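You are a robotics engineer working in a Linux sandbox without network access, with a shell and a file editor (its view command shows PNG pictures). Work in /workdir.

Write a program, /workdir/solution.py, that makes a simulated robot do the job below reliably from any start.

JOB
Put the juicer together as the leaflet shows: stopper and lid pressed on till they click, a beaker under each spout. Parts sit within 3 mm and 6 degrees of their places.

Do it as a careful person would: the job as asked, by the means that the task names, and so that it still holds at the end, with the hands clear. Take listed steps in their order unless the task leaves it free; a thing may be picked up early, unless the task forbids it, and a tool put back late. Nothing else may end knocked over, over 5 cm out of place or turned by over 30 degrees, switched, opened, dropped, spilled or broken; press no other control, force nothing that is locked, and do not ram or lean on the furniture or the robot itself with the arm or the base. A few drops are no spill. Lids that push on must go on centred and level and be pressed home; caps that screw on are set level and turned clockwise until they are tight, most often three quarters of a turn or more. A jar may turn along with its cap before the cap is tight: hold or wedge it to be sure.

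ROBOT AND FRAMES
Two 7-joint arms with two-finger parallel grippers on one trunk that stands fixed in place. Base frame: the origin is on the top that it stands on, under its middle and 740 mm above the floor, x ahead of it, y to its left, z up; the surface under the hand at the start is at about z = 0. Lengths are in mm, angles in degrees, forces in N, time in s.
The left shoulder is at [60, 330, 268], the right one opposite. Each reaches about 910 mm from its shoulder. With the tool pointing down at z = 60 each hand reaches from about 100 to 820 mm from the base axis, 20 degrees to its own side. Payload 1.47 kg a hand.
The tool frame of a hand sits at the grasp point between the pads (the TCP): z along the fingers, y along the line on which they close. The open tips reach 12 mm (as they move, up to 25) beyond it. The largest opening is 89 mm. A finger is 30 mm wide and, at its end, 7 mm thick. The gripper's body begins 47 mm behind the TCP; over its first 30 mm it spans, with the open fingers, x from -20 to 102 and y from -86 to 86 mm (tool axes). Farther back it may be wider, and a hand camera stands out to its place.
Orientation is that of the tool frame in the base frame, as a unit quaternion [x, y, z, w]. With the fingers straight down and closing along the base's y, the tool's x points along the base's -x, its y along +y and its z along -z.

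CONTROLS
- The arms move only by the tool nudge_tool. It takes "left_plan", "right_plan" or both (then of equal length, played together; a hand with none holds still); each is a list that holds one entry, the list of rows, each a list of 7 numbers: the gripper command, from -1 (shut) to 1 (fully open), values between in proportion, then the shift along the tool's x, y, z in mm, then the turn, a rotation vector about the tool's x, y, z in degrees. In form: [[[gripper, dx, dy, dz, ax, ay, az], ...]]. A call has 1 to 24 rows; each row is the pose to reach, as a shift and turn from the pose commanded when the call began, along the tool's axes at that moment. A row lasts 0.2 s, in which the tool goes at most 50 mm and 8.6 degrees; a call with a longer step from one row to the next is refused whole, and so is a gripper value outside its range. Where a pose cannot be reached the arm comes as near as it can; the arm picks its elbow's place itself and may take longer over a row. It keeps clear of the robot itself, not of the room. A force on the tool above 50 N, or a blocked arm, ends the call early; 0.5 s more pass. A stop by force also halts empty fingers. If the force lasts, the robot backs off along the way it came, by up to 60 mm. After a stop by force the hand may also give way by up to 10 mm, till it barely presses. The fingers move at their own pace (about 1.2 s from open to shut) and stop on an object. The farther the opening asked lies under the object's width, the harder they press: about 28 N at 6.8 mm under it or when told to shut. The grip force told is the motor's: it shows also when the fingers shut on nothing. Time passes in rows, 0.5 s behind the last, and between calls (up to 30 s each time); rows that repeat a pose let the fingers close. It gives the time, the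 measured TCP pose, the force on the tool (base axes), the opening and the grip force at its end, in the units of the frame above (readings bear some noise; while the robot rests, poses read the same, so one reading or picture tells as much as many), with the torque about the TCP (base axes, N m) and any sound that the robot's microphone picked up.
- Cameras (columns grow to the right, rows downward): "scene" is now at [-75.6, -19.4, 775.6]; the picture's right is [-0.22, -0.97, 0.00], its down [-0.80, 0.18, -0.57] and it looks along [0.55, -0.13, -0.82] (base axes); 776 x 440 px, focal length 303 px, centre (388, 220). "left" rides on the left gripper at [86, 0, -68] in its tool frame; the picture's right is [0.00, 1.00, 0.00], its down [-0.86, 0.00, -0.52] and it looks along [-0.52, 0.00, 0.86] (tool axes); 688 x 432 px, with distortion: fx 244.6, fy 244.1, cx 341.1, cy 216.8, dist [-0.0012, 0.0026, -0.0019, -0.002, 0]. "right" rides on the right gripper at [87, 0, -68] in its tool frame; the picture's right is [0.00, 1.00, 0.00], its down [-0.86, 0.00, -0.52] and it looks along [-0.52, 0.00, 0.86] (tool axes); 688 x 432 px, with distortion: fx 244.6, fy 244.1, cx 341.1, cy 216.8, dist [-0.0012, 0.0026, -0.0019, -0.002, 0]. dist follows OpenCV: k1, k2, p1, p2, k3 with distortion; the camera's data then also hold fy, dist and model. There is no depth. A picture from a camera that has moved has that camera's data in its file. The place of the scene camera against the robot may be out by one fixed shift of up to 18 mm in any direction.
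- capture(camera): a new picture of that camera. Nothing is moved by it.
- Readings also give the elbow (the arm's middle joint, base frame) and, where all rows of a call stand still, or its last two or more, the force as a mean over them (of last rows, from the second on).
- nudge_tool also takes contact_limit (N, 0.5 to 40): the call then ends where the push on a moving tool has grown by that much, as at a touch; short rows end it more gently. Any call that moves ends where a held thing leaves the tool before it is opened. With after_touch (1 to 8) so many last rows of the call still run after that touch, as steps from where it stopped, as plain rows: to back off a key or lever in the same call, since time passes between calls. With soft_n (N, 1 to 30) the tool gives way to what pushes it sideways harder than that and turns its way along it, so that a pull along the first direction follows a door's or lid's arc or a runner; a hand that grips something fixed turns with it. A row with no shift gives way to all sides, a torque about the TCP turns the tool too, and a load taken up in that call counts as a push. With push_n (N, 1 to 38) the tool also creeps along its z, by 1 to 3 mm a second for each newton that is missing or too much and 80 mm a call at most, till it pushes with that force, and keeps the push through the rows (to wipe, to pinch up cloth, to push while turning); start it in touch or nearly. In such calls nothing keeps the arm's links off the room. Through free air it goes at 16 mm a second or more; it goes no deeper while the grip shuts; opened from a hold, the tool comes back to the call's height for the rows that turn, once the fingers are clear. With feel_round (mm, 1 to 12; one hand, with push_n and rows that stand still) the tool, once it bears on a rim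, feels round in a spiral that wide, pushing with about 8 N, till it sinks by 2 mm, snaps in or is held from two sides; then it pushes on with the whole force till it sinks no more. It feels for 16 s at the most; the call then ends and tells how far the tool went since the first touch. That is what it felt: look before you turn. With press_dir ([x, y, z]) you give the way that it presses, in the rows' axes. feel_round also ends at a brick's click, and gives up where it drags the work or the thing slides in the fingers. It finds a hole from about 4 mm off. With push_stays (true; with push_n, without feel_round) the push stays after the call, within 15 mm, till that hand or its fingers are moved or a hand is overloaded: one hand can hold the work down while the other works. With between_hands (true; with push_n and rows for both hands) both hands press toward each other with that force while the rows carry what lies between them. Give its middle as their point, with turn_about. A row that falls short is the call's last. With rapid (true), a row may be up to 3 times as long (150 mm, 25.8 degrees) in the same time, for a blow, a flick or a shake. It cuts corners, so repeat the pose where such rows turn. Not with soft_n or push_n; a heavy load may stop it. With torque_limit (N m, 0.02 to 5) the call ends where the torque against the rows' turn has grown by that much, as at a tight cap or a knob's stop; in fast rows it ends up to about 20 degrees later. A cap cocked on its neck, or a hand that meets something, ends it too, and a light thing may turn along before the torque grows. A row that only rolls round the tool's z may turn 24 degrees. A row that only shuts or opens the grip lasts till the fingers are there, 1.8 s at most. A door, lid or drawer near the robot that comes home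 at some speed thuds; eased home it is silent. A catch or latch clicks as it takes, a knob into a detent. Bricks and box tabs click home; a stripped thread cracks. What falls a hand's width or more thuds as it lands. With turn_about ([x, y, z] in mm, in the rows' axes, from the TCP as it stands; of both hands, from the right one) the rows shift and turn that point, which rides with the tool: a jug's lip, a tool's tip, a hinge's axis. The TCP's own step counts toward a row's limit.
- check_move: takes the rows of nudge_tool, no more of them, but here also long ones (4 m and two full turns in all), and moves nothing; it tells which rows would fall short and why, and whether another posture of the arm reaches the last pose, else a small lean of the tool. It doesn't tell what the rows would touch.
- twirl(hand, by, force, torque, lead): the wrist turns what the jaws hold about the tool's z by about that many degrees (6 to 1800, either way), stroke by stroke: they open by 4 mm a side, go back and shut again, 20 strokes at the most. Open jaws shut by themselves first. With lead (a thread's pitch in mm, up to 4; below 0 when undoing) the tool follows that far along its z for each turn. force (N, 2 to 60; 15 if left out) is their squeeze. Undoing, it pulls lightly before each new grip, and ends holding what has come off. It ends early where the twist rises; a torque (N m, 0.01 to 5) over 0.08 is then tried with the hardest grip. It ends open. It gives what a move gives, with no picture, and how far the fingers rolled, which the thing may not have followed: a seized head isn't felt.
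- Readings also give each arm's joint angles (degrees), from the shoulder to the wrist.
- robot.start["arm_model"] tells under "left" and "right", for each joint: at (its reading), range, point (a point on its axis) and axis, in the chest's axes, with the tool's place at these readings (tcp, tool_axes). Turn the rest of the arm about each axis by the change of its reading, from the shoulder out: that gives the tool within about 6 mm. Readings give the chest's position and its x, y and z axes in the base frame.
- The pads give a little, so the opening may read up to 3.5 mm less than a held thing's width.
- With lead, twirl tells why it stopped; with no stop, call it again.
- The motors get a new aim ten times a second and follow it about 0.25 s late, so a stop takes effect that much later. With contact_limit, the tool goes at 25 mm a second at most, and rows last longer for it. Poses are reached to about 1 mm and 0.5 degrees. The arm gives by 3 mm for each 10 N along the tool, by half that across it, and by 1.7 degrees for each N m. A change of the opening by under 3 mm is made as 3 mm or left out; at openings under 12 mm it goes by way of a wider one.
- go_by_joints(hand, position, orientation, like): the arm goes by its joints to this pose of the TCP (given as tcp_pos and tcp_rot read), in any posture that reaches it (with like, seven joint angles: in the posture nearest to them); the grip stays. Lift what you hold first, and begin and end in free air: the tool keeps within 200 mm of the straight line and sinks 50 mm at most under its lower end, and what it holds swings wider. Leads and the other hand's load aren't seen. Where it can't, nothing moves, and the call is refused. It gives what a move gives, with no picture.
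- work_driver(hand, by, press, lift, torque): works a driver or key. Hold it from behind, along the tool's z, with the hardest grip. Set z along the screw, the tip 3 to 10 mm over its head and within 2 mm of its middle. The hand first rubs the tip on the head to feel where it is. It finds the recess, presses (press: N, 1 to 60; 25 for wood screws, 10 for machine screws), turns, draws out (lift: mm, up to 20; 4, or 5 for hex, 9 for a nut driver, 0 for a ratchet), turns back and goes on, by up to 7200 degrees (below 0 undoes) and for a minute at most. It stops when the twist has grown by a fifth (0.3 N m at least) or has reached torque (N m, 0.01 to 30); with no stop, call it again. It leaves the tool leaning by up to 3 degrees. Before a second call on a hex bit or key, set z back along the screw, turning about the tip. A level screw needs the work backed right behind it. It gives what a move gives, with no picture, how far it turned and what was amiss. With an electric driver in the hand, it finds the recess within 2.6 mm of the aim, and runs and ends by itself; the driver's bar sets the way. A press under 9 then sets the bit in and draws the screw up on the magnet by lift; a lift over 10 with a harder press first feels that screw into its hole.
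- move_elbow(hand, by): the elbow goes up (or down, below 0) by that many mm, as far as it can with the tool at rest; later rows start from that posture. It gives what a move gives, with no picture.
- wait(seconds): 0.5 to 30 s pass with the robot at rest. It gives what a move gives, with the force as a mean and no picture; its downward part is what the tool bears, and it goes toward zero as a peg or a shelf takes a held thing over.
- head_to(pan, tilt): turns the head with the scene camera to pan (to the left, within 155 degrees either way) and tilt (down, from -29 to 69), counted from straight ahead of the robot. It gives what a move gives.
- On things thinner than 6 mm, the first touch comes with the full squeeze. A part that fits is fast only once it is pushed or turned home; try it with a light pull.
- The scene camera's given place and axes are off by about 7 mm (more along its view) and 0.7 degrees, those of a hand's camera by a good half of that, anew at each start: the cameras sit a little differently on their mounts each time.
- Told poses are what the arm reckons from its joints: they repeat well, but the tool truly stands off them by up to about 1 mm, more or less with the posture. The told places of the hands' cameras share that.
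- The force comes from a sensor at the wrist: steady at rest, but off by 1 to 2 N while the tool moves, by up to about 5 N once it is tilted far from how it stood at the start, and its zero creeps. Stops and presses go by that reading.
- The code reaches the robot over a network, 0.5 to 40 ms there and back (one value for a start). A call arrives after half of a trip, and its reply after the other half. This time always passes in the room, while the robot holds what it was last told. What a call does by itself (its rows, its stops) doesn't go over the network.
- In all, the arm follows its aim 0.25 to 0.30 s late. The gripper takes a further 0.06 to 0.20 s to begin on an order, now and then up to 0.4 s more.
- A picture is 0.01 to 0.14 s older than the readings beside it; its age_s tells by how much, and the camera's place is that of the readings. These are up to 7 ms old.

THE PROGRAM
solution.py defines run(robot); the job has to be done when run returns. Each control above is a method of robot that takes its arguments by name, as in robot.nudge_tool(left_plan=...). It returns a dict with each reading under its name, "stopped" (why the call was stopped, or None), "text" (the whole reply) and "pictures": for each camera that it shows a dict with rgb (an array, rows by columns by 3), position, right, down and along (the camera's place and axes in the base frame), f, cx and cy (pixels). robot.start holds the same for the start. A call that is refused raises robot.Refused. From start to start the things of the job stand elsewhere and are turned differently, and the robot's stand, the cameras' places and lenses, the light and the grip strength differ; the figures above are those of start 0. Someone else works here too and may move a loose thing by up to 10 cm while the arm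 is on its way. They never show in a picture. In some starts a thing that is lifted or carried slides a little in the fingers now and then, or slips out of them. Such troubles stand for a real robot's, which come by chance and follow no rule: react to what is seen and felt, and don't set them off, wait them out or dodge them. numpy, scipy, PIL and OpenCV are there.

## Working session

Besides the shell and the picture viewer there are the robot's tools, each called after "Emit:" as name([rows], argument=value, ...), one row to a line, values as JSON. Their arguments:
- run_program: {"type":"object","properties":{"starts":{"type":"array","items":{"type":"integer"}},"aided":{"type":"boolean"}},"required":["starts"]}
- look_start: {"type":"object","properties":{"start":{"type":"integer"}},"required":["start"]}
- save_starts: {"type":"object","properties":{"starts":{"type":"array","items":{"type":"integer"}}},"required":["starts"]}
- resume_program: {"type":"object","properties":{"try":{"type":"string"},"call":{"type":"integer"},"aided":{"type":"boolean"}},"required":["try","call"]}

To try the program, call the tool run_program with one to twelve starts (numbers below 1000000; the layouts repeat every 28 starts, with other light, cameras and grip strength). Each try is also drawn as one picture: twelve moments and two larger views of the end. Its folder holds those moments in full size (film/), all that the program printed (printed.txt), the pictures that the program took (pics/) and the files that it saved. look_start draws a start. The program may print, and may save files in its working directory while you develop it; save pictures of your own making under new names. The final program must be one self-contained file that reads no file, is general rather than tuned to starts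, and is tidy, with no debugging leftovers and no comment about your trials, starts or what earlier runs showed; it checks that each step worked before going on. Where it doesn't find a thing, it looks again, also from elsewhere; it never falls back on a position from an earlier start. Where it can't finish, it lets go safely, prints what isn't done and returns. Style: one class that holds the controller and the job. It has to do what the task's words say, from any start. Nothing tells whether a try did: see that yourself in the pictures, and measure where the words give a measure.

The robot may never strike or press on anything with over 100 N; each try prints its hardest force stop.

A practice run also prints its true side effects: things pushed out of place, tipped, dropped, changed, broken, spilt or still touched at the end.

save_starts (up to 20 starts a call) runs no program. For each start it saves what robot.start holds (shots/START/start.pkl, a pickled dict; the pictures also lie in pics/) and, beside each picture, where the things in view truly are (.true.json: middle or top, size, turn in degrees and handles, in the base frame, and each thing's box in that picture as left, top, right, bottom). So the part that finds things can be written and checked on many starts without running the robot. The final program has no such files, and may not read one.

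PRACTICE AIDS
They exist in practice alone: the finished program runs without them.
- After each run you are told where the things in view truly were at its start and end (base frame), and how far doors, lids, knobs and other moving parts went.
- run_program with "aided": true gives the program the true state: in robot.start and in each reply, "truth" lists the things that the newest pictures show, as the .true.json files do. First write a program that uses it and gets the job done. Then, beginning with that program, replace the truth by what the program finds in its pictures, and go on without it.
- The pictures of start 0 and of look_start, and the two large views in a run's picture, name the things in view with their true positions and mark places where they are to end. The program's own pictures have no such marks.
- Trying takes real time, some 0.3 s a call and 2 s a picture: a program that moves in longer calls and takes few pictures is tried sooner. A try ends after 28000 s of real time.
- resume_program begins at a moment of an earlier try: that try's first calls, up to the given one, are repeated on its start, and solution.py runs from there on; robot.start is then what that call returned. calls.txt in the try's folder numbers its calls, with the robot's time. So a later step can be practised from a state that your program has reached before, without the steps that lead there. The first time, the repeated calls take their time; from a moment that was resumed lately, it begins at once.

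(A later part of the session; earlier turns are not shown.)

```bash
cd /workdir; cat src/c_vis.py
```

```text
# ---------------------------------------------------------------- pictures

def project(picture, camera, points):
    """Pixels of points; far outside the picture for what lies behind the camera."""
    local = (points - camera[:3, 3]) @ camera[:3, :3]
    depth = np.maximum(local[..., 2], 1e-3)
    x, y = np.clip(local[..., 0] / depth, -2, 2), np.clip(local[..., 1] / depth, -2, 2)
    k1, k2, p1, p2 = picture.dist[:4]
    r = x * x + y * y
    gain = 1 + k1 * r + k2 * r * r
    return np.stack([x * gain + 2 * p1 * x * y + p2 * (r + 2 * x * x),
                     y * gain + 2 * p2 * x * y + p1 * (r + 2 * y * y)], -1) * picture.focal + picture.centre


def sample(image, pixels, how=cv2.INTER_LINEAR):
    """Values of an image at a 1-D or 2-D array of pixels; zero outside. Bytes count from zero to one."""
    grid = np.asarray(pixels, np.float32)
    if grid.size == 0:
        return np.zeros(grid.shape[:-1] + image.shape[2:], np.float32)
    values = cv2.remap(image, grid if grid.ndim == 3 else grid[None], None, how)
    values = values / np.float32(255) if image.dtype == np.uint8 else values
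    return values if grid.ndim == 3 else values[0]


def edge_field(image, floor):
    """Per pixel cos and sin of twice the edge normal's angle, near length one wherever an edge is."""
    gx, gy = (cv2.Sobel(image, cv2.CV_32F, *d, scale=1 / 8) for d in ((1, 0), (0, 1)))
    xx, yy, xy = (gx * gx).sum(2), (gy * gy).sum(2), (gx * gy).sum(2)
    return np.dstack([xx - yy, 2 * xy]) / (xx + yy + floor ** 2)[..., None]


def table_colour(pictures):
    """The table's colour as a camera gives it: that of most of the ground ahead of the robot."""
    ground = np.mgrid[120:460:10, -700:400:10, 0:1].reshape(3, -1).T
    pixels = []
    for picture in pictures:
        where = project(picture, camera_of(picture), ground)
        pixels.append(sample(picture.image, where[sample(picture.free, where) > 0.9]))
    pixels = np.vstack(pixels) + 8
    tint = np.log(pixels[:, ::2] / pixels[:, 1:2])
    alike = norm(tint - np.median(tint, 0)) < 0.04
    return np.percentile(pixels[alike], 65, axis=0) - 8


def colour_maps(image, table):
    """How much each pixel looks like each of the COLOURS, judged against the table's own colour."""
    r, g, b = np.moveaxis(np.log((image + 8) / (table + 8)), 2, 0).astype(np.float32)
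    glare = np.float32(9) * (image[..., 0] > 249)          # where red is cut off, it may be anything higher
    measures = (g, g), (r - g + glare, r - g), (b - g, b - g)
    return {name: np.min([np.uint8(255 * np.clip(0.5 + np.minimum(most - low, high - least) / soft, 0, 1))
                          for (most, least), (low, high), soft in zip(measures, limits, (0.2, 0.04, 0.04))], 0)
            for name, limits in COLOURS.items()}


def develop(shot, hand, tool, gap, mount):
    """A picture with all that is needed to measure in it."""
    told = pose(shot['position'])
    told[:3, :3] = Rotation.from_matrix(np.array([shot['right'], shot['down'], shot['along']]).T).as_matrix()
    image = cv2.GaussianBlur(np.asarray(shot['rgb'], np.float32), (0, 0), 0.7)
    picture = Record(hand=hand, tool=tool, told=told, mount=mount, jitter=body(pose(), JITTER), image=image,
                     field=edge_field(image, 2.5), focal=np.array([shot['f'], shot.get('fy', shot['f'])]),
                     centre=np.array([shot['cx'], shot['cy']]), dist=shot.get('dist', [0] * 4))
    picture.fingers = np.add(finger_boxes(gap), [-1.5, 1.5] * 3)
    picture.frame = np.zeros(image.shape[:2], np.uint8)
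    picture.frame[3:-18, 3:-3] = 255
    picture.free = picture.frame.copy()
    for box in picture.fingers:
        pixels = project(picture, camera_of(picture), carry(tool, corners(box)))
        cv2.fillConvexPoly(picture.free, cv2.convexHull(pixels.astype(np.int32)), 0)
    return picture


def camera_of(picture):
    return picture.told @ picture.mount.pose @ picture.jitter.pose


# ---------------------------------------------------------------- outlines

def body(frame, spread, kind=None):
    """Something whose pose is measured."""
    thing = Record(kind=kind, pose=frame, riders=[], edges=None, pressed=False, clicked=False)
    believe(thing, frame, spread)
    return thing


def put(thing, frame):
    """Moves a thing in thought, with all that rides on it."""
    for rider in thing.riders:
        rider.pose = frame @ inverse(thing.pose) @ rider.pose
    thing.pose = frame.copy()


def believe(thing, frame, spread, about=np.eye(4)):
    """Sets where a thing is thought to be, and how far off that may be in a frame of its own."""
    axes, origin = about[:3, :3].T, about[:3, 3]
    change = np.block([[axes, axes @ np.radians(np.cross(np.eye(3), origin)).T], [0 * axes, axes]])
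    put(thing, frame)
    thing.prior = thing.pose
    thing.certainty = change.T @ np.diag(np.array(spread, float) ** -2) @ change
    if thing.kind in GRIPS and thing.kind not in PERIOD:
        thing.certainty[5, 5] += 100


def stand(thing, frame, spread):
    """The same, with the doubt given in the base's axes about the thing's middle."""
    believe(thing, frame, spread, level_axes(frame, middle(thing.kind, frame)))


def outline(kind, eye):
    """Points, tangents and lengths along all edges of a part that an eye might see, in the part's frame."""
    shape = SHAPES[kind]
    pieces = []
    for x, y, radius, z in shape.rings:
        points = circle(radius, z, x, y, int(np.clip(radius * 1.2, 20, 72)))
        pieces.append((points, (np.roll(points, 1, 0) - np.roll(points, -1, 0)) / 2))
    lines = list(shape.lines)
    for x, y, r0, z0, r1, z1 in shape.walls:
        if abs(z1 - z0) > 9:
            facing = (r0 + (r1 - r0) * (eye[2] - z0) / (z1 - z0)) / np.hypot(eye[0] - x, eye[1] - y)
            for side in (-1, 1) if abs(facing) < 1 else ():
                angle = np.arctan2(eye[1] - y, eye[0] - x) + side * np.arccos(facing)
                lines.append([(x + r * np.cos(angle), y + r * np.sin(angle), z) for r, z in ((r0, z0), (r1, z1))])
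    for start, end in np.array(lines, float).reshape(-1, 2, 3):
        count = int(np.clip(norm(end - start) / 4, 2, 12))
        step = (end - start) / count
        pieces.append((start + np.outer(np.arange(count) + 0.5, step), np.tile(step, (count, 1))))
    return tuple(np.vstack(column) for column in zip(*pieces))


def behind_boxes(boxes, points, eye):
    """Whether any of some boxes stands between points and an eye."""
    boxes, ray = np.reshape(boxes, (-1, 1, 6)), eye - points + 1e-9
    near, far = np.sort([(boxes[..., i::2] - points) / ray for i in (0, 1)], 0)
    return (far.min(2) > np.maximum(near.max(2), 0)).any(0)


def hidden(kind, points, eye):
    """Whether a part stands between points and an eye, all in the part's frame."""
    shape = SHAPES[kind]
    ray = (eye - points) / norm(eye - points)[:, None]
    start = points + 1.5 * ray
    x, y, r0, z0, r1, z1 = np.reshape(shape.walls, (-1, 6)).T[:, :, None]
    slope = (r1 - r0) / np.where(z1 == z0, 1e-3, z1 - z0)
    px, py = start[:, 0] - x, start[:, 1] - y
    radius, growth = r0 + slope * (start[:, 2] - z0), slope * ray[:, 2]
    a = ray[:, 0] ** 2 + ray[:, 1] ** 2 - growth ** 2
    b = px * ray[:, 0] + py * ray[:, 1] - radius * growth
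    blocked = behind_boxes(shape.boxes, start, eye)
    with np.errstate(all='ignore'):
        root = np.sqrt(b * b - a * (px * px + py * py - radius ** 2))
        for reach in ((root - b) / a, (-root - b) / a):
            share = (start[:, 2] + reach * ray[:, 2] - z0) / np.where(z1 == z0, 1e-3, z1 - z0)
            blocked |= ((reach > 0) & (share >= 0) & (share <= 1)).any(0)
    return blocked


def screened(points, eye, things):
    """Whether any of some things stands between points and an eye."""
    blocked, centre = np.zeros(len(points), bool), points.sum(0) / max(len(points), 1)
    for thing in things:
        if not blocked.all() and norm(np.cross(thing.pose[:3, 3] - eye, centre - eye)) < 300 * norm(centre - eye):
            back = inverse(thing.pose)
            blocked[~blocked] = hidden(thing.kind, carry(back, points[~blocked]), carry(back, eye[None])[0])
    return blocked


def in_sight(picture, thing, points, others):
    """Which points of a thing show in a picture."""
    if thing.kind == 'fingers':
        return np.ones(len(points), bool)
    camera = camera_of(picture)
    world = carry(thing.pose, points)
    eye, back = camera[:3, 3], inverse(picture.tool)
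    seen = sample(picture.frame, project(picture, camera, world)) > 0.9
    seen &= ~behind_boxes(picture.fingers, carry(back, world), carry(back, eye[None])[0])
    seen[seen] = ~screened(world[seen], eye, [thing] + [other for other in others if other is not thing])
    return seen


def edges_in_sight(picture, thing, others):
    """The edge pieces of a thing and its riders that show in a picture, in the thing's frame."""
    if thing.edges:
        return thing.edges
    pieces = []
    for member in [thing] + thing.riders:
        points, steps = outline(member.kind, (inverse(member.pose) @ camera_of(picture))[:3, 3])
        seen, place = in_sight(picture, member, points, others), inverse(thing.pose) @ member.pose
        pieces.append((carry(place, points[seen]), steps[seen] @ place[:3, :3].T))
    return tuple(np.vstack(column) for column in zip(*pieces))


def trace(picture, frame, points, steps):
    """Pixels, normals and pixel lengths of edge pieces for one pose or several."""
    camera = camera_of(picture)
    pixels = project(picture, camera, carry(frame, points))
    along = project(picture, camera, carry(frame, points + 0.1 * steps)) - pixels
    length = norm(along) + 1e-9
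    return pixels, along[..., ::-1] * [-1, 1] / length[..., None], 10 * length


def aligned(picture, pixels, normals):
    """From -1 to 1: whether the picture has an edge across these normals."""
    field = sample(picture.field, pixels)
    return field[..., 0] * (2 * normals[..., 0] ** 2 - 1) + field[..., 1] * 2 * normals.prod(-1)


def agreement(picture, thing, others, frames):
    """How well a thing's edges and colours would fit a picture at each of several poses near its own.

    The fit runs up to one. With it comes the length of edge, in pixels, that it is judged by.
    """
    points, steps = edges_in_sight(picture, thing, others)
    if len(points) < 8:
        return np.zeros(len(frames)), 0
    pixels, normals, length = trace(picture, frames, points, steps)
    length = np.minimum(length.mean(0), 6)
    edges = aligned(picture, pixels, normals) @ length / length.sum()
    colours = [np.ones((len(frames), 1))]
    if thing.kind in SOLIDS and not thing.riders and carry(thing.pose, part_points(thing.kind))[:, 2].min() < 4:
        for name, spots in SHAPES[thing.kind].spots:
            spots = carry(frames, spots[in_sight(picture, thing, spots, others)])
            colours.append(sample(picture.colours[name], project(picture, camera_of(picture), spots)))
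    return edges * (0.4 + 0.6 * np.hstack(colours).mean(1)), length.sum()


def fits(pictures, thing, others, frames):
    """The same for several pictures; those that show much of the thing count most."""
    total, weights = np.zeros(len(frames)), 1e-6
    for picture in pictures:
        fit, weight = agreement(picture, thing, others, frames)
        total, weights = total + fit * weight ** 2, weights + weight ** 2
    return total / weights, np.sqrt(weights)


def fit_of(pictures, thing, others):
    return fits(pictures, thing, others, thing.pose[None])[0][0]


def best_shift(pictures, thing, others, roam):
    """The thing's pose, shifted level by up to some mm to where it fits pictures best; the fit; its weight."""
    frames = upright(*np.mgrid[-roam:roam:11j, -roam:roam:11j].reshape(2, -1)) @ thing.pose
    fit, weight = fits(pictures, thing, others, frames)
    return frames[fit.argmax()], fit.max(), weight


def match(picture, thing, others, reach):
    """Pairs the thing's edges with the picture's, within some pixels."""
    points, steps = edges_in_sight(picture, thing, others)
    pixels, normals, length = trace(picture, thing.pose, points, steps)
    offsets = np.arange(-reach - 1, reach + 1.1, 0.25)
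    values = sample(picture.image, pixels[:, None] + normals[:, None] * offsets[:, None], cv2.INTER_CUBIC)
    slope, offsets = norm(values[:, 4:] - values[:, :-4]), offsets[3:-3]
    before, here, after = slope[:, :-2], slope[:, 1:-1], slope[:, 2:]
    merit = (here >= before) * (here > after) * (here > 3) * here / (here + 12) * np.exp(-(offsets / reach) ** 2)
    best = np.arange(len(points)), merit.argmax(1)
    bend = np.minimum(before[best] - 2 * here[best] + after[best], -1e-6)
    offset = offsets[best[1]] + np.clip(0.125 * (before[best] - after[best]) / bend, -0.25, 0.25)
    found = pixels + normals * offset[:, None]
    weight = (merit[best] > 0) * np.maximum(aligned(picture, found, normals), 0) ** 2 * np.minimum(length / 6, 1)
    keep = weight > 0.02
    return points[keep], found[keep], normals[keep], weight[keep]


def edges_as_seen(picture, thing, others, reach):
    """A thing's edge pieces, each moved to where a picture shows it. They hold as long as it is seen from there."""
    points, found, normals, weight = match(picture, thing, others, reach)
    camera = inverse(thing.pose) @ camera_of(picture)
    scale = carry(inverse(camera), points)[:, 2:] / picture.focal
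    shifts, steps = found - project(picture, camera, points), 6 * weight[:, None] * normals[:, ::-1] * (1, -1)
    return points + (shifts * scale) @ camera[:3, :2].T, (steps * scale) @ camera[:3, :2].T


def levers(frame, points, pulls):
    """How residuals change with a small shift and turn of their points about a frame."""
    return np.hstack([pulls @ frame[:3, :3], np.radians(np.cross(points - frame[:3, 3], pulls) @ frame[:3, :3])])


def adjust(pairs, reach, cameras):
    """Moves things, and if asked the cameras too, till matched edges meet. Gives what is then sure of each."""
    moving = [thing for _, thing, _ in pairs]
    if cameras:
        moving += [picture.mount for picture, _, _ in pairs] + [picture.jitter for picture, _, _ in pairs]
    moving = list({id(thing): thing for thing in moving}.values())
    slot = {id(thing): np.arange(6) + 6 * i for i, thing in enumerate(moving)}
    for _ in range(3):
        normal = linalg.block_diag(*[thing.certainty for thing in moving])
        push = -normal @ np.concatenate([twist(inverse(thing.prior) @ thing.pose) for thing in moving])
        for picture, thing, (points, found, normals, weight) in pairs:
            camera, world = camera_of(picture), carry(thing.pose, points)
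            error = ((project(picture, camera, world) - found) * normals).sum(1)
            local = (world - camera[:3, 3]) @ camera[:3, :3]
            pulls = normals * picture.focal / local[:, 2:]
            pulls = np.c_[pulls, -(pulls * local[:, :2]).sum(1) / local[:, 2]] @ camera[:3, :3].T
            rows, index = levers(thing.pose, world, pulls), slot[id(thing)]
            if cameras:
                rows = np.hstack([rows, np.tile(-levers(camera, world, pulls), 2)])
                index = np.r_[index, slot[id(picture.mount)], slot[id(picture.jitter)]]
            weighted = rows.T * weight / (1 + (3 * error / reach) ** 2)
            normal[np.ix_(index, index)] += weighted @ rows
            push[index] -= weighted @ error
        doubt = inverse(normal)
        for thing, step in zip(moving, (doubt @ push).reshape(-1, 2, 3)):
            put(thing, thing.pose @ pose(*step))
    return {key: inverse(doubt[np.ix_(index, index)]) for key, index in slot.items()}


def refine(sightings, others=(), reaches=(3, 2, 1.5), cameras=False):
    """Fits things to pictures, given as (picture, thing). What is learnt about the cameras is kept."""
    for reach in reaches:
        pairs = [(picture, thing, match(picture, thing, others, reach)) for picture, thing in sightings]
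        certainty = adjust(pairs, reach, cameras)
    for picture, _ in sightings if cameras else ():
        picture.mount.prior, picture.mount.certainty = picture.mount.pose, certainty[id(picture.mount)]


def hunt(pictures, thing, others, frame, spread, about, count=800):
    """Finds a thing that may be well off a pose, by trying many poses round and between the best. Gives the fit."""
    random, moves = np.random.default_rng(0), np.zeros((1, 6))
    put(thing, frame)
    for scale in (1.3, 0.5, 0.25, 0.12, 0.06, 0.03):
        first, second = moves[random.integers(len(moves), size=(2, count))]
        tried = first + (second - first) * random.normal(0, 0.7, (count, 1))
        moves = np.vstack([moves, tried + random.normal(0, scale, (count, 6)) * spread])
        frames = frame @ about @ pose(moves[:, :3], moves[:, 3:]) @ inverse(about)
        order = np.argsort(-fits(pictures, thing, others, frames)[0] + 0.004 * ((moves / spread) ** 2).sum(1))
        moves = moves[order[:30]]
        put(thing, frames[order[0]])
    believe(thing, thing.pose, np.multiply(spread, 0.5), about)
    refine([(picture, thing) for picture in pictures], others, (2, 1.5))
    return fit_of(pictures, thing, others)


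def turn_by_tab(pictures, thing):
    """Turns a lid till its red tab is where pictures show it."""
    if thing.kind == 'lid':
        frames = thing.pose @ upright(y=-14) @ upright(yaw=np.arange(-12, 12.1, 0.2)) @ upright(y=14)
        tab = carry(frames, np.mgrid[-4.5:4.5:7j, 68:74:3j, 22:23].reshape(3, -1).T)
        red = np.mean([sample(picture.colours['red'], project(picture, camera_of(picture), tab)).mean(1)
                       for picture in pictures], 0)
        if red.max() > 0.5 / len(pictures):
            put(thing, frames[int(np.median(np.flatnonzero(red > 0.9 * red.max())))])
            thing.prior = thing.pose


def set_true(pictures):
    """Finds how a camera sits on its hand from the open fingers in its pictures."""
    still = Record(**vars(pictures[0]))
    still.image = np.median([picture.image for picture in pictures], 0).astype(np.float32)
    still.field, still.jitter = edge_field(still.image, 6), body(pose(), [0.001] * 6)
    fingers = body(still.tool, FINGERS, 'fingers')
    shifts = pose(np.mgrid[-12:12:25j, -12:12:25j, -16:16:17j].reshape(3, -1).T)
    fit, _ = agreement(still, fingers, [], still.told @ inverse(shifts) @ inverse(still.told) @ still.tool)
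    still.mount.pose = shifts[fit.argmax()]
    refine([(still, fingers)], reaches=(4, 3, 2), cameras=True)


# ---------------------------------------------------------------- finding parts

def mark_map(picture, kind, xs, ys):
    """On a level grid: how much a picture shows the mark of a part, and what that counts for."""
    height, radius, colour, spot = MARKS[kind]
    step, camera = xs[1] - xs[0], camera_of(picture)
    grid = np.stack(np.broadcast_arrays(xs[:, None], ys, float(height)), -1)
    pixels = project(picture, camera, grid)
    free = sample(picture.free, pixels)
    field = edge_field(sample(picture.image, pixels), 2.5) * free[..., None]
    span = int(radius / step) + 4
    across, along = np.mgrid[-span:span + 1, -span:span + 1] * step
    angle = 2 * np.arctan2(across, along)

    def round_about(values, ring, factor=1):
        kernel = np.exp(-((np.hypot(across, along) - ring) / step) ** 2)
        return cv2.filter2D(values, -1, kernel * factor / kernel.sum(), borderType=cv2.BORDER_CONSTANT)

    seen = round_about(free, radius)
    edges = round_about(field[..., 0], radius, np.cos(angle)) + round_about(field[..., 1], radius, np.sin(angle))
    tint = round_about(sample(picture.colours[colour], pixels) * free, spot) / np.maximum(round_about(free, spot), 0.5)
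    nearness = np.minimum(400 / norm(grid - camera[:3, 3]), 1.3)
    return np.maximum(edges, 0) / np.maximum(seen, 0.5) * tint, np.maximum(2 * seen - 1, 0) * nearness ** 4


def spot(pictures, kind, area, count):
    """The likeliest places of a part in an area (x from, to, y from, to)."""
    xs, ys = np.arange(area[0], area[1], 2.0), np.arange(area[2], area[3], 2.0)
    total, weight = np.zeros((2, len(xs), len(ys)))
    for picture in pictures:
        near = abs(ys - picture.told[1, 3]) < 560
        if near.sum() > 20:
            score, counts = mark_map(picture, kind, xs, ys[near])
            total[:, near] += counts * cv2.GaussianBlur(cv2.dilate(score, np.ones((3, 3))), (0, 0), 1)
            weight[:, near] += counts
    score = total / (weight + 0.25)
    peaks = np.argwhere((score == ndimage.maximum_filter(score, 15)) & (score > max(0.03, 0.25 * score.max())))
    return [(xs[i], ys[j]) for i, j in sorted(peaks, key=lambda peak: -score[tuple(peak)])[:count]]


def size_up(pictures, kind, x, y, others):
    """A part stood at a place and turned to fit the best pictures of it, with its fit and those sightings."""
    thing = body(upright(x, y), STANDING, kind)
    near = [picture for picture in pictures if norm(picture.told[:3, 3] - [x, y, 0]) < 720]
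    tried = [(picture, *best_shift([picture], thing, others, 7)) for picture in near]
    tried = [(picture, body(frame, STANDING, kind), weight) for picture, frame, _, weight in tried if weight > 25]
    tried.sort(key=lambda entry: -entry[2])
    yaw, thing.fit, thing.views = 0, 0, []
    if kind in PERIOD and tried:
        yaws = np.arange(0, PERIOD[kind], 2.5).reshape(-1, 6)
        fits = np.zeros(yaws.shape)
        for picture, view, weight in tried[:4]:
            for row, some in zip(fits, yaws):
                view.pose = view.prior @ upright(yaw=some.mean())
                row += weight * agreement(picture, view, others, view.prior @ upright(yaw=some))[0]
        yaw = yaws.flat[fits.argmax()]
    total = 1e-6
    for picture, view, _ in tried:
        view.pose = view.prior @ upright(yaw=yaw)
        view.pose, fit, weight = best_shift([picture], view, others, 3)
        thing.views.append((picture, view, fit))
        thing.fit, total = thing.fit + fit * weight ** 2, total + weight ** 2
    thing.fit /= total
    believe(thing, upright(x, y, 0, yaw), STANDING)
    return thing


def settle(things, others, cameras):
    """Fits newly spotted things to all the pictures in which they showed well, and judges each anew."""
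    good = [(picture, thing, view) for thing in things for picture, view, fit in thing.views if fit >= 0.6 * thing.fit]
    if good:
        pairs = [(picture, thing, match(picture, view, [other for other in others if other is not thing], 2))
                 for picture, thing, view in good]
        adjust(pairs, 15, cameras)
        adjust(pairs, 4, cameras)
        refine([(picture, thing) for picture, thing, _ in good], others, (2, 1.5), cameras)
    for thing in things:
        thing.fit = fit_of([picture for picture, _, _ in thing.views], thing, others)


def size_up_holder(pictures, place, others):
    pictures = [picture for picture in pictures if norm(picture.told[:2, 3] - place) < 600]
    thing = body(upright(*place), STANDING, 'holder')
    thing.fit = hunt(pictures, thing, others, thing.pose, (6, 6, 0.01, 0.01, 0.01, 25), pose(), 300)
    return thing


def sheet_fit(pictures, frames, inset):
    """For leaflets standing at some poses: how much whiter it is some mm inside their edges than outside."""
    rims = [np.vstack([streak((0, step - 210, step), (0, 210 - step, step), 12)]
                      + [streak((0, side * (210 - step), 20), (0, side * (210 - step), 280), 8) for side in (-1, 1)])
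            for step in (inset, -inset)]
    rims = [carry(frames.reshape(-1, 4, 4) @ LEANING, rim) for rim in rims]
    total, seen = 0, 1
    for picture in pictures:
        inner, outer = (project(picture, camera_of(picture), rim) for rim in rims)
        free, white = sample(picture.free, inner) * sample(picture.free, outer), picture.colours['white']
        total, seen = total + (free * (sample(white, inner) - sample(white, outer))).sum(1), seen + free.sum(1)
    return (total / seen).reshape(frames.shape[:-2])


def find_leaflets(pictures):
    """The sheets that lean at the back of the table."""
    frames, leaflets = upright(*np.mgrid[400:620:8, -800:800:8]), []
    fit = sheet_fit(pictures, frames, 8)
    for frame in frames[1:][((fit == ndimage.maximum_filter(fit, 60)) & (fit > 0.25))[1:]]:
        for inset in (5, 3, 2):
            near = frame @ upright(*inset * np.mgrid[-2:2:9j, -2:2:9j, 0:1, -0.6:0.6:7j].reshape(4, -1))
            frame = near[sheet_fit(pictures, near, inset).argmax()]
        leaflets.append(body(frame @ LEANING, KNOWN, 'leaflet'))
    return leaflets


def strays(pictures, heights, things):
    """Places where the map has bare table but pictures show something lying, the largest first."""
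    ground = np.moveaxis(np.mgrid[GROUND], 0, -1)
    views, covered = 0, 0
    for picture in pictures:
        camera = camera_of(picture)
        pixels = project(picture, camera, np.dstack([ground, np.full(heights.shape, 10)]))
        seen = (sample(picture.free, pixels) > 0.9) & (norm(ground - camera[:2, 3]) < 1.4 * camera[2, 3])
        views, covered = views + seen, covered + seen * (sample(picture.colours['table'], pixels) < 0.5)
    new = (views >= 2) & (covered > 0.7 * views) & ndimage.binary_erosion(heights == 0) & ~footprints(things, 8)
    labels, count = ndimage.label(ndimage.binary_dilation(new, iterations=2))
    blobs = sorted((ground[new & (labels == number + 1)] for number in range(count)), key=len, reverse=True)
    return [blob.mean(0) for blob in blobs if len(blob) > 1]


def size_up_lying(pictures, kind, place, others):
    """A part laid at a place in the way that fits the nearest pictures best."""
    pictures = sorted(pictures, key=lambda picture: norm(picture.told[:2, 3] - place))[:4]
    tried = []
    for rest in lying_poses(kind):
        for yaw in range(0, 360 if tilt_of(rest) < 170 else 1, 8):
            thing = body(upright(*place, 0, yaw) @ rest, STANDING, kind)
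            thing.pose, thing.fit, _ = best_shift(pictures, thing, others, 14)
            tried.append(thing)
    tried = sorted(tried, key=lambda thing: -thing.fit)[:4]
    for thing in tried:
        about = level_axes(thing.pose, middle(kind, thing.pose))
        thing.fit = hunt(pictures, thing, others, thing.pose, np.multiply(STANDING, 0.4), about, 150)
    return max(tried, key=lambda thing: thing.fit)


def footprints(things, margin):
    """The cells of the map that things stand on, or nearly."""
    ground = np.moveaxis(np.mgrid[GROUND], 0, -1)
    points = np.stack([np.dstack([ground, np.full(ground.shape[:2], z)]) for z in (5, 25, 55)])
    return np.any([ndimage.binary_fill_holes(distance(points, thing.kind, thing.pose).min(0) < margin)
                   for thing in things], 0)


def carve(heights, picture):
    """Lowers a map of how high things may stand to where a camera saw the bare table past them."""
    grid, camera = np.moveaxis(np.mgrid[GROUND], 0, -1), camera_of(picture)
    bare = cv2.erode(cv2.medianBlur(picture.colours['table'], 3) & picture.free, np.ones((3, 3)))
    for z in range(0, CLUTTER_TOP, 10):
        near = norm(grid - camera[:2, 3]) < 1.6 * (camera[2, 3] - z)
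        pixels = project(picture, camera, np.dstack([grid, np.full(heights.shape, z)]))
        heights[near & (heights > z) & (sample(bare, pixels) > 0.5)] = z


def clutter_room(heights):
    """The distance from the clutter on a map, on a grid of 10 mm; below zero inside."""
    tops = ndimage.grey_dilation(ndimage.median_filter(heights, 3), 3)
    free = np.arange(0, 400, 10) > np.where(tops > 0, np.minimum(tops + 20, CLUTTER_TOP), -1)[..., None]
    inside = np.maximum(ndimage.distance_transform_edt(~free) - 1, 0)
    return (10 * (ndimage.distance_transform_edt(free) - inside)).astype(np.float32)
```

```bash
cd /workdir; sed -n 1,500p src/d_job.py
```

```text
# ---------------------------------------------------------------- the job

def tightness(room, least, ample):
    """A cost for little room."""
    return 10 * np.maximum(1 - room / ample, 0) ** 2 + UNFIT * (room < least)


def without(things, *some):
    return [thing for thing in things if not any(thing is other for other in some)]


def in_lots(items, size=24):
    return [items[start:start + size] for start in range(0, len(items), size)]


def apart(one, other):
    """The level distance between the middles of two things."""
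    return norm((middle(one.kind, one.pose) - middle(other.kind, other.pose))[:2])


def stands_free(thing, others):
    """Whether a thing that was spotted stands in none of some others. The stopper may stand in its holder."""
    points = carry(thing.pose, part_points(thing.kind))
    return all(distance(points, other.kind, other.pose).min() > -8 for other in others if other.kind != 'holder')


def doubt(part):
    return STANDING if on_table(part.kind, part.pose) else SEATED


def seat(goal):
    return goal.support.pose @ pose(goal.offset)


def parting(part, goal):
    """Where a part is when the fingers let it go at a goal."""
    return raised(seat(goal), LET_DOWN.get(part.kind, 0) * goal.final)


def table_goal(x, y, yaw=0):
    """A stop on the table, on the way to a part's place."""
    return Record(support=body(upright(x, y, 0, yaw), KNOWN), offset=(0, 0, 0), rise=PICK_RISE, final=False)


def assembled(base, before):
    """The juicer on a base at some pose, as it will stand before a kind of part is put in."""
    built = {'base': body(base, KNOWN, 'base')}
    for kind, support, offset, _ in STEPS[:[step[0] for step in STEPS].index(before)]:
        built[kind] = body(built[support].pose @ pose(offset), KNOWN, kind)
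    return list(built.values())


def choose(candidates, wanted, least):
    """The best fitting candidates that are wanted and do not stand in one another."""
    chosen = []
    for thing in sorted(candidates, key=lambda thing: -thing.fit):
        if (thing.fit > least and [other.kind for other in chosen].count(thing.kind) < wanted.count(thing.kind)
                and all(apart(thing, other) > 0.8 * (MARKS[thing.kind][1] + MARKS[other.kind][1]) for other in chosen)):
            chosen.append(thing)
    return chosen


def best_grasp(kind, taking, setting):
    """The least cost of taking a part and setting it down with one grasp, and which hand and grasp that is."""
    setting = setting.reshape(len(HANDS), -1, len(HEADINGS))
    setting = np.min([np.roll(setting, turn // 15, -1) for turn in range(0, 360, PERIOD.get(kind, 15))], 0)
    cost = taking + setting.reshape(taking.shape)
    side, index = np.unravel_index(cost.argmin(), cost.shape)
    return Record(cost=cost.min(), hand=list(HANDS)[side], index=index)


class JuicerJob:
    """Drives the robot and keeps what is known about the parts. A step that fails raises RuntimeError."""

    def __init__(self, robot):
        self.robot = robot
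        self.reading = robot.start
        self.arms = {hand: read_arm(robot.start, hand) for hand in HANDS}
        self.aim = {hand: self.tool(hand) for hand in HANDS}
        self.opening = dict.fromkeys(HANDS, WIDE)
        self.hand = 'right'                     # the hand that moved last
        self.parked = set()
        self.trail = []                         # poses by which that hand came into a tight place
        self.barred = {hand: [] for hand in HANDS}      # poses at which something has gone wrong
        self.mounts = {hand: body(pose(), MOUNT) for hand in HANDS}
        self.table = {}                         # the table's colour in each camera
        self.tours = 0
        self.fixtures = [body(upright(), KNOWN, 'post')]
        self.fixtures += [body(arm.foot, KNOWN, 'column') for arm in self.arms.values()]
        self.heights = None                     # how high things may stand on the table
        self.room = None                        # the distance from all of them that are no parts
        self.walls = np.full(2, np.inf)         # the x of the wall ahead and the y of that to the left
        self.leaflets = []
        self.base = None
        self.loose = []                         # parts that are not yet in their places
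        self.placed = {}                        # those that are, by their step
        self.part = self.goal = None            # what is being worked on
        self.held = None
        self.shoved = 0                         # how far the holder has been pushed

    # ------------------------------------------------------------ readings and plain moves

    def call(self, control, **arguments):
        self.reading = getattr(self.robot, control)(**arguments)
        sound = str(self.reading.get('heard'))
        if self.part and self.part.kind in SNAP_TRAVEL and ('snap' in sound or 'click' in sound):
            self.part.clicked = True
        D.call(self, control, arguments)  #D
        return self.reading

    def tool(self, hand):
        return pose(self.reading[hand + '_tcp_pos'],
                    Rotation.from_quat(self.reading[hand + '_tcp_rot']).as_rotvec(degrees=True))

    def joints(self, hand):
        return np.array(self.reading[hand + '_joint angles'], float)

    def gap(self, hand):
        return self.reading[hand + '_finger_gap']

    def lift_force(self, hand):
        return self.reading[hand + '_contact_force'][2]

    def nudge(self, hand, moves, **limits):
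        rows = [[2 * self.opening[hand] / WIDE - 1, *map(float, move)] for move in moves]
        return self.call('nudge_tool', **{hand + '_plan': [rows]}, **limits)

    def grip(self, hand, opening):
        if opening != self.opening[hand]:
            self.opening[hand] = opening
            self.nudge(hand, np.zeros((1, 6)))

    def glide(self, hand, target, step=25, touch=None):
        """Goes straight to a pose, in rows of some mm. Gives False if a touch or anything else kept it from there."""
        while True:
            move = twist(inverse(self.aim[hand]) @ target)
            count = int(np.ceil(max(norm(move[:3]) / step, norm(move[3:]) / 5, 1)))
            moves = np.outer(np.arange(1, min(count, 24) + 1) / count, move)
            if self.nudge(hand, moves, **({'contact_limit': touch} if touch else {}))['stopped']:
                self.aim[hand] = self.tool(hand)
                return False
            self.aim[hand] = self.aim[hand] @ pose(moves[-1, :3], moves[-1, 3:])
            D.landed(self, hand)  #D
            if norm((self.tool(hand) - self.aim[hand])[:2, 3]) > 4:
                self.aim[hand] = self.tool(hand)
                return False
            if count <= 24:
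                return True

    def feel_along(self, hand, targets, step=5, touch=6):
        """Goes through some poses till something is touched, and remembers the way back."""
        for target in targets:
            self.trail.append(self.aim[hand])
            if not self.glide(hand, target, step, touch):
                return False
        return True

    def back_out(self):
        while self.trail:
            self.glide(self.hand, self.trail.pop(), 12)

    def leave(self, hand, tool, way):
        """Goes from a grip to where the hand hovers. Gives whether it got there."""
        self.trail.clear()
        return all(self.glide(hand, pose(way[i]) @ tool, *pace) for i, *pace in ((1, 6), (3, 5, 12), (5, 25)))

    def swing(self, hand, target, joints):
        """Goes to a pose by the joints."""
        self.call('go_by_joints', hand=hand, position=target[:3, 3].tolist(), like=joints.tolist(),
                  orientation=Rotation.from_matrix(target[:3, :3]).as_quat().tolist())
        self.aim[hand] = target
        D.landed(self, hand, joints)  #D
        if self.reading['stopped'] or norm(self.tool(hand)[:3, 3] - target[:3, 3]) > 5:
            self.aim[hand] = self.tool(hand)
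            raise RuntimeError(f'the {hand} arm did not get there: {self.reading["stopped"]}')

    # ------------------------------------------------------------ room and routes

    def things(self):
        """All that stands about and is known by its shape."""
        things = [self.base, *self.placed.values(), *self.loose, *self.leaflets]
        return without(things, None, self.held and self.held.part)

    def holders(self):
        return [thing for thing in self.loose if thing.kind == 'holder']

    def clutter_distance(self, points):
        if self.room is None:
            return points[..., 2] - CLUTTER_TOP + 50
        cells = (points - [GROUND[0].start, GROUND[1].start, 0]) / 10
        return ndimage.map_coordinates(self.room, np.moveaxis(cells, -1, 0), order=1, mode='nearest')

    def wall_distance(self, points):
        return np.minimum(self.walls[0] - points[..., 0], self.walls[1] - points[..., 1])

    def clearances(self, points, radii, things, ample):
        """For each of several clouds of points or spheres: how far it keeps from each of the things near by."""
        far = ample + np.max(radii)
        low, high = points.min((0, 1)) - far, points.max((0, 1)) + far
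        for thing in things:
            outside = carry(thing.pose, part_points(thing.kind))
            if (low < outside.max(0)).all() and (outside.min(0) < high).all():
                yield (distance(points, thing.kind, thing.pose, far) - radii).min(1)

    def crowding(self, points, radii, things, least, ample):
        """A cost for how near each comes to things and clutter."""
        return (2 * tightness((self.clutter_distance(points) - radii).min(1), -8, 32)
                + sum(tightness(room, least, ample) for room in self.clearances(points, radii, things, ample)))

    def hemming(self, hand, points, radii):
        """The same for the table, the walls and the robot itself, from which the arm keeps its own distances."""
        own, other, far = self.arms[hand], self.arms[OTHER[hand]], 75 + np.max(radii)
        rooms = [points[..., 2] - 2, self.wall_distance(points) - 4, norm(points - own.points[1]) - 106]
        rooms += [distance(points, kind, frame, far) - kept
                  for kind, frame, kept in (('post', pose(), 6), ('column', own.foot, 38), ('column', other.foot, 50))]
        low, high = points.min((0, 1)) - far, points.max((0, 1)) + far
        rooms += [norm(points - centre) - radius - 50 for centre, radius in zip(other.waiting, LINK_RADII)
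                  if (low - radius < centre).all() and (centre < high + radius).all()]
        return tightness((np.min(rooms, 0) - radii).min(1), 0, 20)

    def rate(self, hand, paths, shell, things, margin=0):
        """The cost of each of several short paths of the tool, with points that ride on it."""
        arm, count, ends = self.arms[hand], len(paths), paths[:, [0, -1]]
        joints, miss = solve(arm, ends.reshape(-1, 4, 4))
        cost = strain(arm, joints, miss).reshape(count, 2).sum(1)
        joints = joints.reshape(count, 2, 7)
        cost += UNFIT * (abs(joints[:, 0] - joints[:, 1]).max(1) > 70)
        for tool in self.barred[hand]:
            unlike = abs((ends - tool) * (60, 60, 60, 1)).max((2, 3)).min(1)
            cost += 15 * (unlike < 25) + 4 * (unlike < 125)
        fit = cost < UNFIT
        if fit.any():
            spheres, radii = link_spheres(arm, joints[fit].reshape(-1, 7)), LINK_RADII + margin
            cost[fit] += (self.crowding(spheres[:, SWINGING], radii[SWINGING], things, 6, 30)
                          + self.hemming(hand, spheres[:, LOWER_ARM], radii[LOWER_ARM])).reshape(-1, 2).max(1)
        for some in in_lots(np.flatnonzero(cost < UNFIT)):
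            points = carry(paths[some], shell).reshape(len(some), -1, 3)
            cost[some] += self.crowding(points, margin, things, 1, 12) + self.hemming(hand, points, margin)
        return cost

    def either_hand(self, paths, shell, things):
        """The same for both hands; the one at work is preferred."""
        return np.array([self.rate(hand, paths, shell, things) + 3 * (hand != self.hand) for hand in HANDS])

    def leg(self, hand, start, end, shell):
        """A stretch that is straight in the joints: its postures and poses, the room at each, and its cost."""
        arm, length = self.arms[hand], norm((end - start) * JOINT_LEVERS)
        joints = np.linspace(start, end, int(length / 12) + 2)
        tools, spheres, rooms = forward(arm, joints)[0], link_spheres(arm, joints), []
        for points, radii in ((carry(tools, shell), 0), (spheres[:, SWINGING], LINK_RADII[SWINGING])):
            bounds = np.minimum(self.clutter_distance(points) + 12, self.wall_distance(points))
            rooms += [(bounds - radii).min(1), (points[..., 2] - radii).min(1) / 2.5,
                      *self.clearances(points, radii, self.things(), 60)]
        hemming = sum(np.minimum(self.hemming(hand, *cloud), 30)
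                      for cloud in ((carry(tools, shell), 0), (spheres[:, LOWER_ARM], LINK_RADII[LOWER_ARM])))
        blocked = any(room.min() < min(3, room[0] - 1, room[-1] - 1) for room in rooms)
        room = np.min(rooms, 0)
        cost = (tightness(room, -np.inf, 60) + hemming + 0.3).mean() * length / 100
        return Record(joints=joints, tools=tools, room=room, cost=np.inf if blocked else cost)

    def plan_route(self, hand, target):
        """The legs of a roomy way to a pose: up and away from the start, across, and in to the target."""
        arm, shell = self.arms[hand], hand_points(self.gap(hand), spacing=25)
        if self.held and self.held.hand == hand:
            shell = np.vstack([shell, carry(self.held.place, part_points(self.held.part.kind))])
        start, (end,) = self.joints(hand), solve(arm, target[None])[0]
        outs = [self.leg(hand, start, via, shell) for via in [start, *postures_round(arm, self.tool(hand))]]
        ins = [self.leg(hand, via, end, shell) for via in [end, *postures_round(arm, target)]]

        def promise(pair):
            first, last = pair
            return (first.cost + last.cost + 0.003 * norm((last.joints[0] - first.joints[-1]) * JOINT_LEVERS)
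                    + tightness(np.array([first.room[-1], last.room[0]]), 3, 60).sum())

        best, least = None, np.inf
        for number, (first, last) in enumerate(sorted(product(outs, ins), key=promise)):
            if first.cost + last.cost < least - 1 and (number < 25 or not best):
                across = self.leg(hand, first.joints[-1], last.joints[0], shell)
                cost = first.cost + across.cost + last.cost + 20 * (min(first.room[-1], last.room[0]) < ROOMY)
                if cost < least:
                    best, least = (first, across, last), cost
        D.route(hand, least, best)  #D
        if not best:
            raise RuntimeError(f'the {hand} hand has no free way there')
        legs = [leg for leg in best if leg is best[1] or np.ptp(leg.joints, axis=0).any()]
        legs[-1].tools[-1] = target
        return legs

    def follow(self, hand, leg):
        """Goes along a leg: by the joints if it is roomy and the arm agrees, else feeling its way."""
        last, done = len(leg.joints) - 1, 0
        if leg.room.min() > ROOMY:
            with suppress(self.robot.Refused):
                for stop in np.linspace(0, last, int(np.ptp(leg.joints[:, 0]) // 65) + 2).astype(int)[1:]:
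                    self.swing(hand, leg.tools[stop], leg.joints[stop])
                    done = stop
        for tool in leg.tools[last:done:-4][::-1]:
            D.log('feeling', tool[:3, 3], leg.room.min().round(1))  #D
            self.glide(hand, tool, 5, touch=8)
            if self.reading['stopped'] or norm(self.tool(hand)[:3, 3] - tool[:3, 3]) > 12:
                raise RuntimeError(f'the {hand} hand is held up on its way')

    def route(self, hand, target):
        """Takes a hand through free air to a pose."""
        self.hand = hand
        self.parked.discard(hand)
        self.trail.clear()
        self.barred[hand].append(target)
        for leg in self.plan_route(hand, target):
            self.follow(hand, leg)
        self.barred[hand].pop()

    def park(self, hand):
        if hand not in self.parked:
            self.route(hand, self.arms[hand].parking)
            self.parked.add(hand)

    def travel(self, hand, target, opening):
        """Takes a hand to a pose and an opening, with the other arm out of the way."""
        self.park(OTHER[hand])
        self.grip(hand, min(opening, self.opening[hand]))
        self.route(hand, target)
        self.grip(hand, opening)

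    # ------------------------------------------------------------ looking

    def look(self, hand):
        reply = self.robot.capture(camera=hand)
        picture = develop(reply['pictures'][hand], hand, self.tool(hand), self.gap(hand), self.mounts[hand])
        if hand in self.table:
            picture.colours = colour_maps(picture.image, self.table[hand])
        D.look(self, picture, reply)  #D
        return picture

    def view(self, hand, tool):
        """A picture from a pose, in a list; none if the hand cannot get there."""
        try:
            self.travel(hand, tool, WIDE)
        except RuntimeError as trouble:
            print(f'A view is left out: {trouble}')
            return []
        return [self.look(hand)]

    def tour(self):
        """Pictures of the whole table from both hands, each time from other places."""
        pictures, shift = [], self.tours % 3
        self.tours += 1
        for hand, side in HANDS.items():
            own = []
            for x, y, heading in SURVEY:
                own += self.view(hand, tool_pose((x - 40 * shift, side * (y - 45 * shift), 400), side * heading))
            if hand not in self.table:
                set_true(own)
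                self.table[hand] = table_colour(own)
                for picture in own:
                    picture.colours = colour_maps(picture.image, self.table[hand])
            pictures += own
        return pictures

    def survey(self):
        """Finds all parts that are still wanted, trues the cameras on them and maps what else stands about."""
        pictures = self.tour()
        wanted = [step[0] for step in STEPS if step not in self.placed] + ['base'] * (not self.placed)
        fixed = [self.base, *self.placed.values()] if self.placed else []
        candidates = [size_up(pictures, kind, x, y, fixed) for kind in dict.fromkeys(wanted)
                      for x, y in spot(pictures, kind, (-60, 740, -1150, 800), 2 + 2 * wanted.count(kind))]
        candidates = [thing for thing in candidates if stands_free(thing, fixed + self.fixtures)]
        clear = choose(candidates, wanted, 0.55)
        settle(clear, clear + fixed, True)
        for thing in without(candidates, *clear):
            settle([thing], fixed, False)
        for kind in dict.fromkeys(wanted):
            if [thing.kind for thing in clear].count(kind) < wanted.count(kind):
                candidates += self.fallen(pictures, kind, clear + fixed)
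        found = choose(candidates, wanted, 0.38)
        for thing in found:
            thing.views = []
        self.loose = [thing for thing in found if thing.kind != 'base']
        self.base = next((thing for thing in found + fixed if thing.kind == 'base'), None)
        self.leaflets = find_leaflets(pictures)
        if self.base:
            self.loose += self.holder_near(pictures)
        self.map_clutter(pictures)
        D.surveyed(self, candidates)  #D

    def holder_near(self, pictures):
        """The stopper's holder, in a list, if it stands near the place of a beaker."""
        candidates = [size_up_holder(pictures, place, self.things()) for x, y in beaker_places(self.base.pose)[:, :2, 3]
                      for place in spot(pictures, 'holder', (x - 140, x + 140, y - 140, y + 140), 3)
                      if all(distance(np.array([(*place, 8)]), thing.kind, thing.pose) > 8 for thing in self.things())]
        D.recognised(self, Record(kind='holder'), candidates)  #D
        return choose(candidates, ['holder'], 0.6)

    def map_clutter(self, pictures):
        self.heights = np.full(np.mgrid[GROUND].shape[1:], float(CLUTTER_TOP))
        for picture in pictures:
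            carve(self.heights, picture)
        self.walls = [np.mgrid[GROUND[axis]][(self.heights == 0).sum(1 - axis) >= 10].max(initial=least) + 5
                      for axis, least in enumerate((500, 850))]
        self.heights[footprints(self.things() + self.fixtures, 20)] = 0
        self.room = clutter_room(self.heights)

    def views_of(self, thing, count):
        """Pictures of where a thing is thought to be, from well above it and from headings far apart."""
        centre, headings = middle(thing.kind, thing.pose), np.tile(HEADINGS, 2)
        heights = np.repeat([max(centre[2] + 150, 250), 360], len(HEADINGS))
        views = upright(*centre[:2], heights) @ tool_pose((0, 0, 0), headings) @ upright(x=50)
        cost = self.either_hand(views[:, None], hand_points(WIDE), self.things()) + heights / 40
        points, others = carry(thing.pose, part_points(thing.kind)), without(self.things(), thing)
        for number, eye in enumerate(carry(views, CAMERA)[:, 0]):
            cost[:, number] += 30 * np.mean(screened(points, eye, others))
        pictures = []
        while len(pictures) < count and cost.min() < UNFIT:
            side, best = np.unravel_index(cost.argmin(), cost.shape)
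            cost += 30 * np.maximum(1 - abs(wrap(headings - headings[best])) / 120, 0)
            cost[1 - side] += 5
            pictures += self.view(list(HANDS)[side], views[best])
        return pictures

    def track(self, picture, thing, spread, roam):
        """Fits a thing anew within some mm of where it was. Gives whether it is there; None if it cannot be seen."""
        before, others = thing.pose, self.things() + ([self.held.part] if self.held else [])
        stand(thing, before, spread)
        put(thing, best_shift([picture], thing, others, roam)[0])
        turn_by_tab([picture], thing)
        refine([(picture, thing)], others)
        (fit,), weight = agreement(picture, thing, others, thing.pose[None])
        D.tracked(self, picture, thing, before, fit, weight)  #D
        alone = thing is not self.base and on_table(thing.kind, before)
        if fit < (0.3 if alone else SHOWS) or weight < (150 if thing is self.base else 30):
            put(thing, before)
            return None if weight < (300 if thing is self.base else 30) else False
        return True

    def see_juicer(self, picture):
        """Measures the juicer as a whole, which may have been moved. Gives whether it shows."""
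        base, before = self.base, self.base.pose
        seen = self.track(picture, base, BUILT if base.riders else KNOWN, 3)
        if seen is False:
            seen = hunt([picture], base, self.things(), before, MOVED, pose()) > SHOWS + 0.1
            D.log('juicer hunted', seen, twist(inverse(before) @ base.pose))  #D
            if not seen:
                put(base, before)
        return seen

    def learn_held(self, part, hand, place, pinch):
        """Measures a part that was just gripped, and keeps how it looks in the fingers."""
        picture, others, seen = self.look(hand), without(self.things(), part), body(pose(), GRIPPED, part.kind)
        believe(seen, picture.tool @ place, GRIPPED, pinch)
        turn_by_tab([picture], seen)
        blur = 1.5 if part.kind == 'pusher' else 1      # its edges are rounded
        refine([(picture, seen)], others, (3 * blur, 2 * blur, 1.5 * blur))
        seen.edges = edges_as_seen(picture, seen, others, 2.5 * blur)
        self.held = Record(part=part, hand=hand, place=inverse(picture.tool) @ seen.pose, pinch=pinch, seen=seen)
        D.held(self, picture, picture.tool @ place, 'first', fit_of([picture], seen, others))  #D

    def see_held(self, picture):
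        """Measures how the held part sits in the fingers, which may have changed."""
        held, seen, expected = self.held, self.held.seen, picture.tool @ self.held.place
        believe(seen, expected, GRIPPED, held.pinch)
        refine([(picture, seen)])
        best, best_fit = seen.pose, fit_of([picture], seen, [])
        D.held(self, picture, expected, 'steady', best_fit)  #D
        for spread in (SLID, SWUNG):
            if best_fit < 0.7:
                fit = hunt([picture], seen, [], expected, spread, held.pinch)
                D.held(self, picture, expected, 'SLID' if fit > best_fit + 0.06 else 'slid', fit)  #D
                if fit > best_fit + 0.06:
                    best, best_fit = seen.pose, fit
        put(held.part, best)
        held.place = inverse(picture.tool) @ best

    def fallen(self, pictures, kind, others):
        """Candidates for a part that lies on its side, or askew on its seat."""
        candidates = []
        if self.heights is not None and kind in LYING:
            candidates += [size_up_lying(pictures, kind, place, others)
                           for place in strays(pictures, self.heights, others + self.fixtures)[:3]]
            candidates = [thing for thing in candidates if stands_free(thing, others + self.fixtures)]
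        if self.part and self.part.kind == kind and not on_table(kind, seat(self.goal)):
            frame = seat(self.goal)
            frame = frame @ upright(yaw=(yaw_of(self.part.pose) - yaw_of(frame)) * (PERIOD.get(kind) != 360))
            thing = body(frame, SEATED, kind)
            thing.fit = hunt(pictures, thing, others, frame, ASKEW, level_axes(frame, middle(kind, frame)))
            if middle(kind, thing.pose)[2] > middle(kind, frame)[2] - 3:
                candidates.append(thing)
        return candidates

    def recognise(self, pictures, part, least):
        """Looks for a part round where it was; with several pictures also for a fallen one. Gives whether it shows."""
        (x, y, _), others = middle(part.kind, part.pose), without(self.things(), part)
        candidates = [size_up(pictures, part.kind, *place, others)
                      for place in [(x, y), *spot(pictures, part.kind, (x - 250, x + 250, y - 250, y + 250), 4)]]
        candidates = [thing for thing in candidates if stands_free(thing, others + self.fixtures)]
        for thing in candidates:
            settle([thing], others, False)
        if len(pictures) > 1 and not choose(candidates, [part.kind], 0.65):
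            candidates += self.fallen(pictures, part.kind, others)
        D.recognised(self, part, candidates)  #D
```

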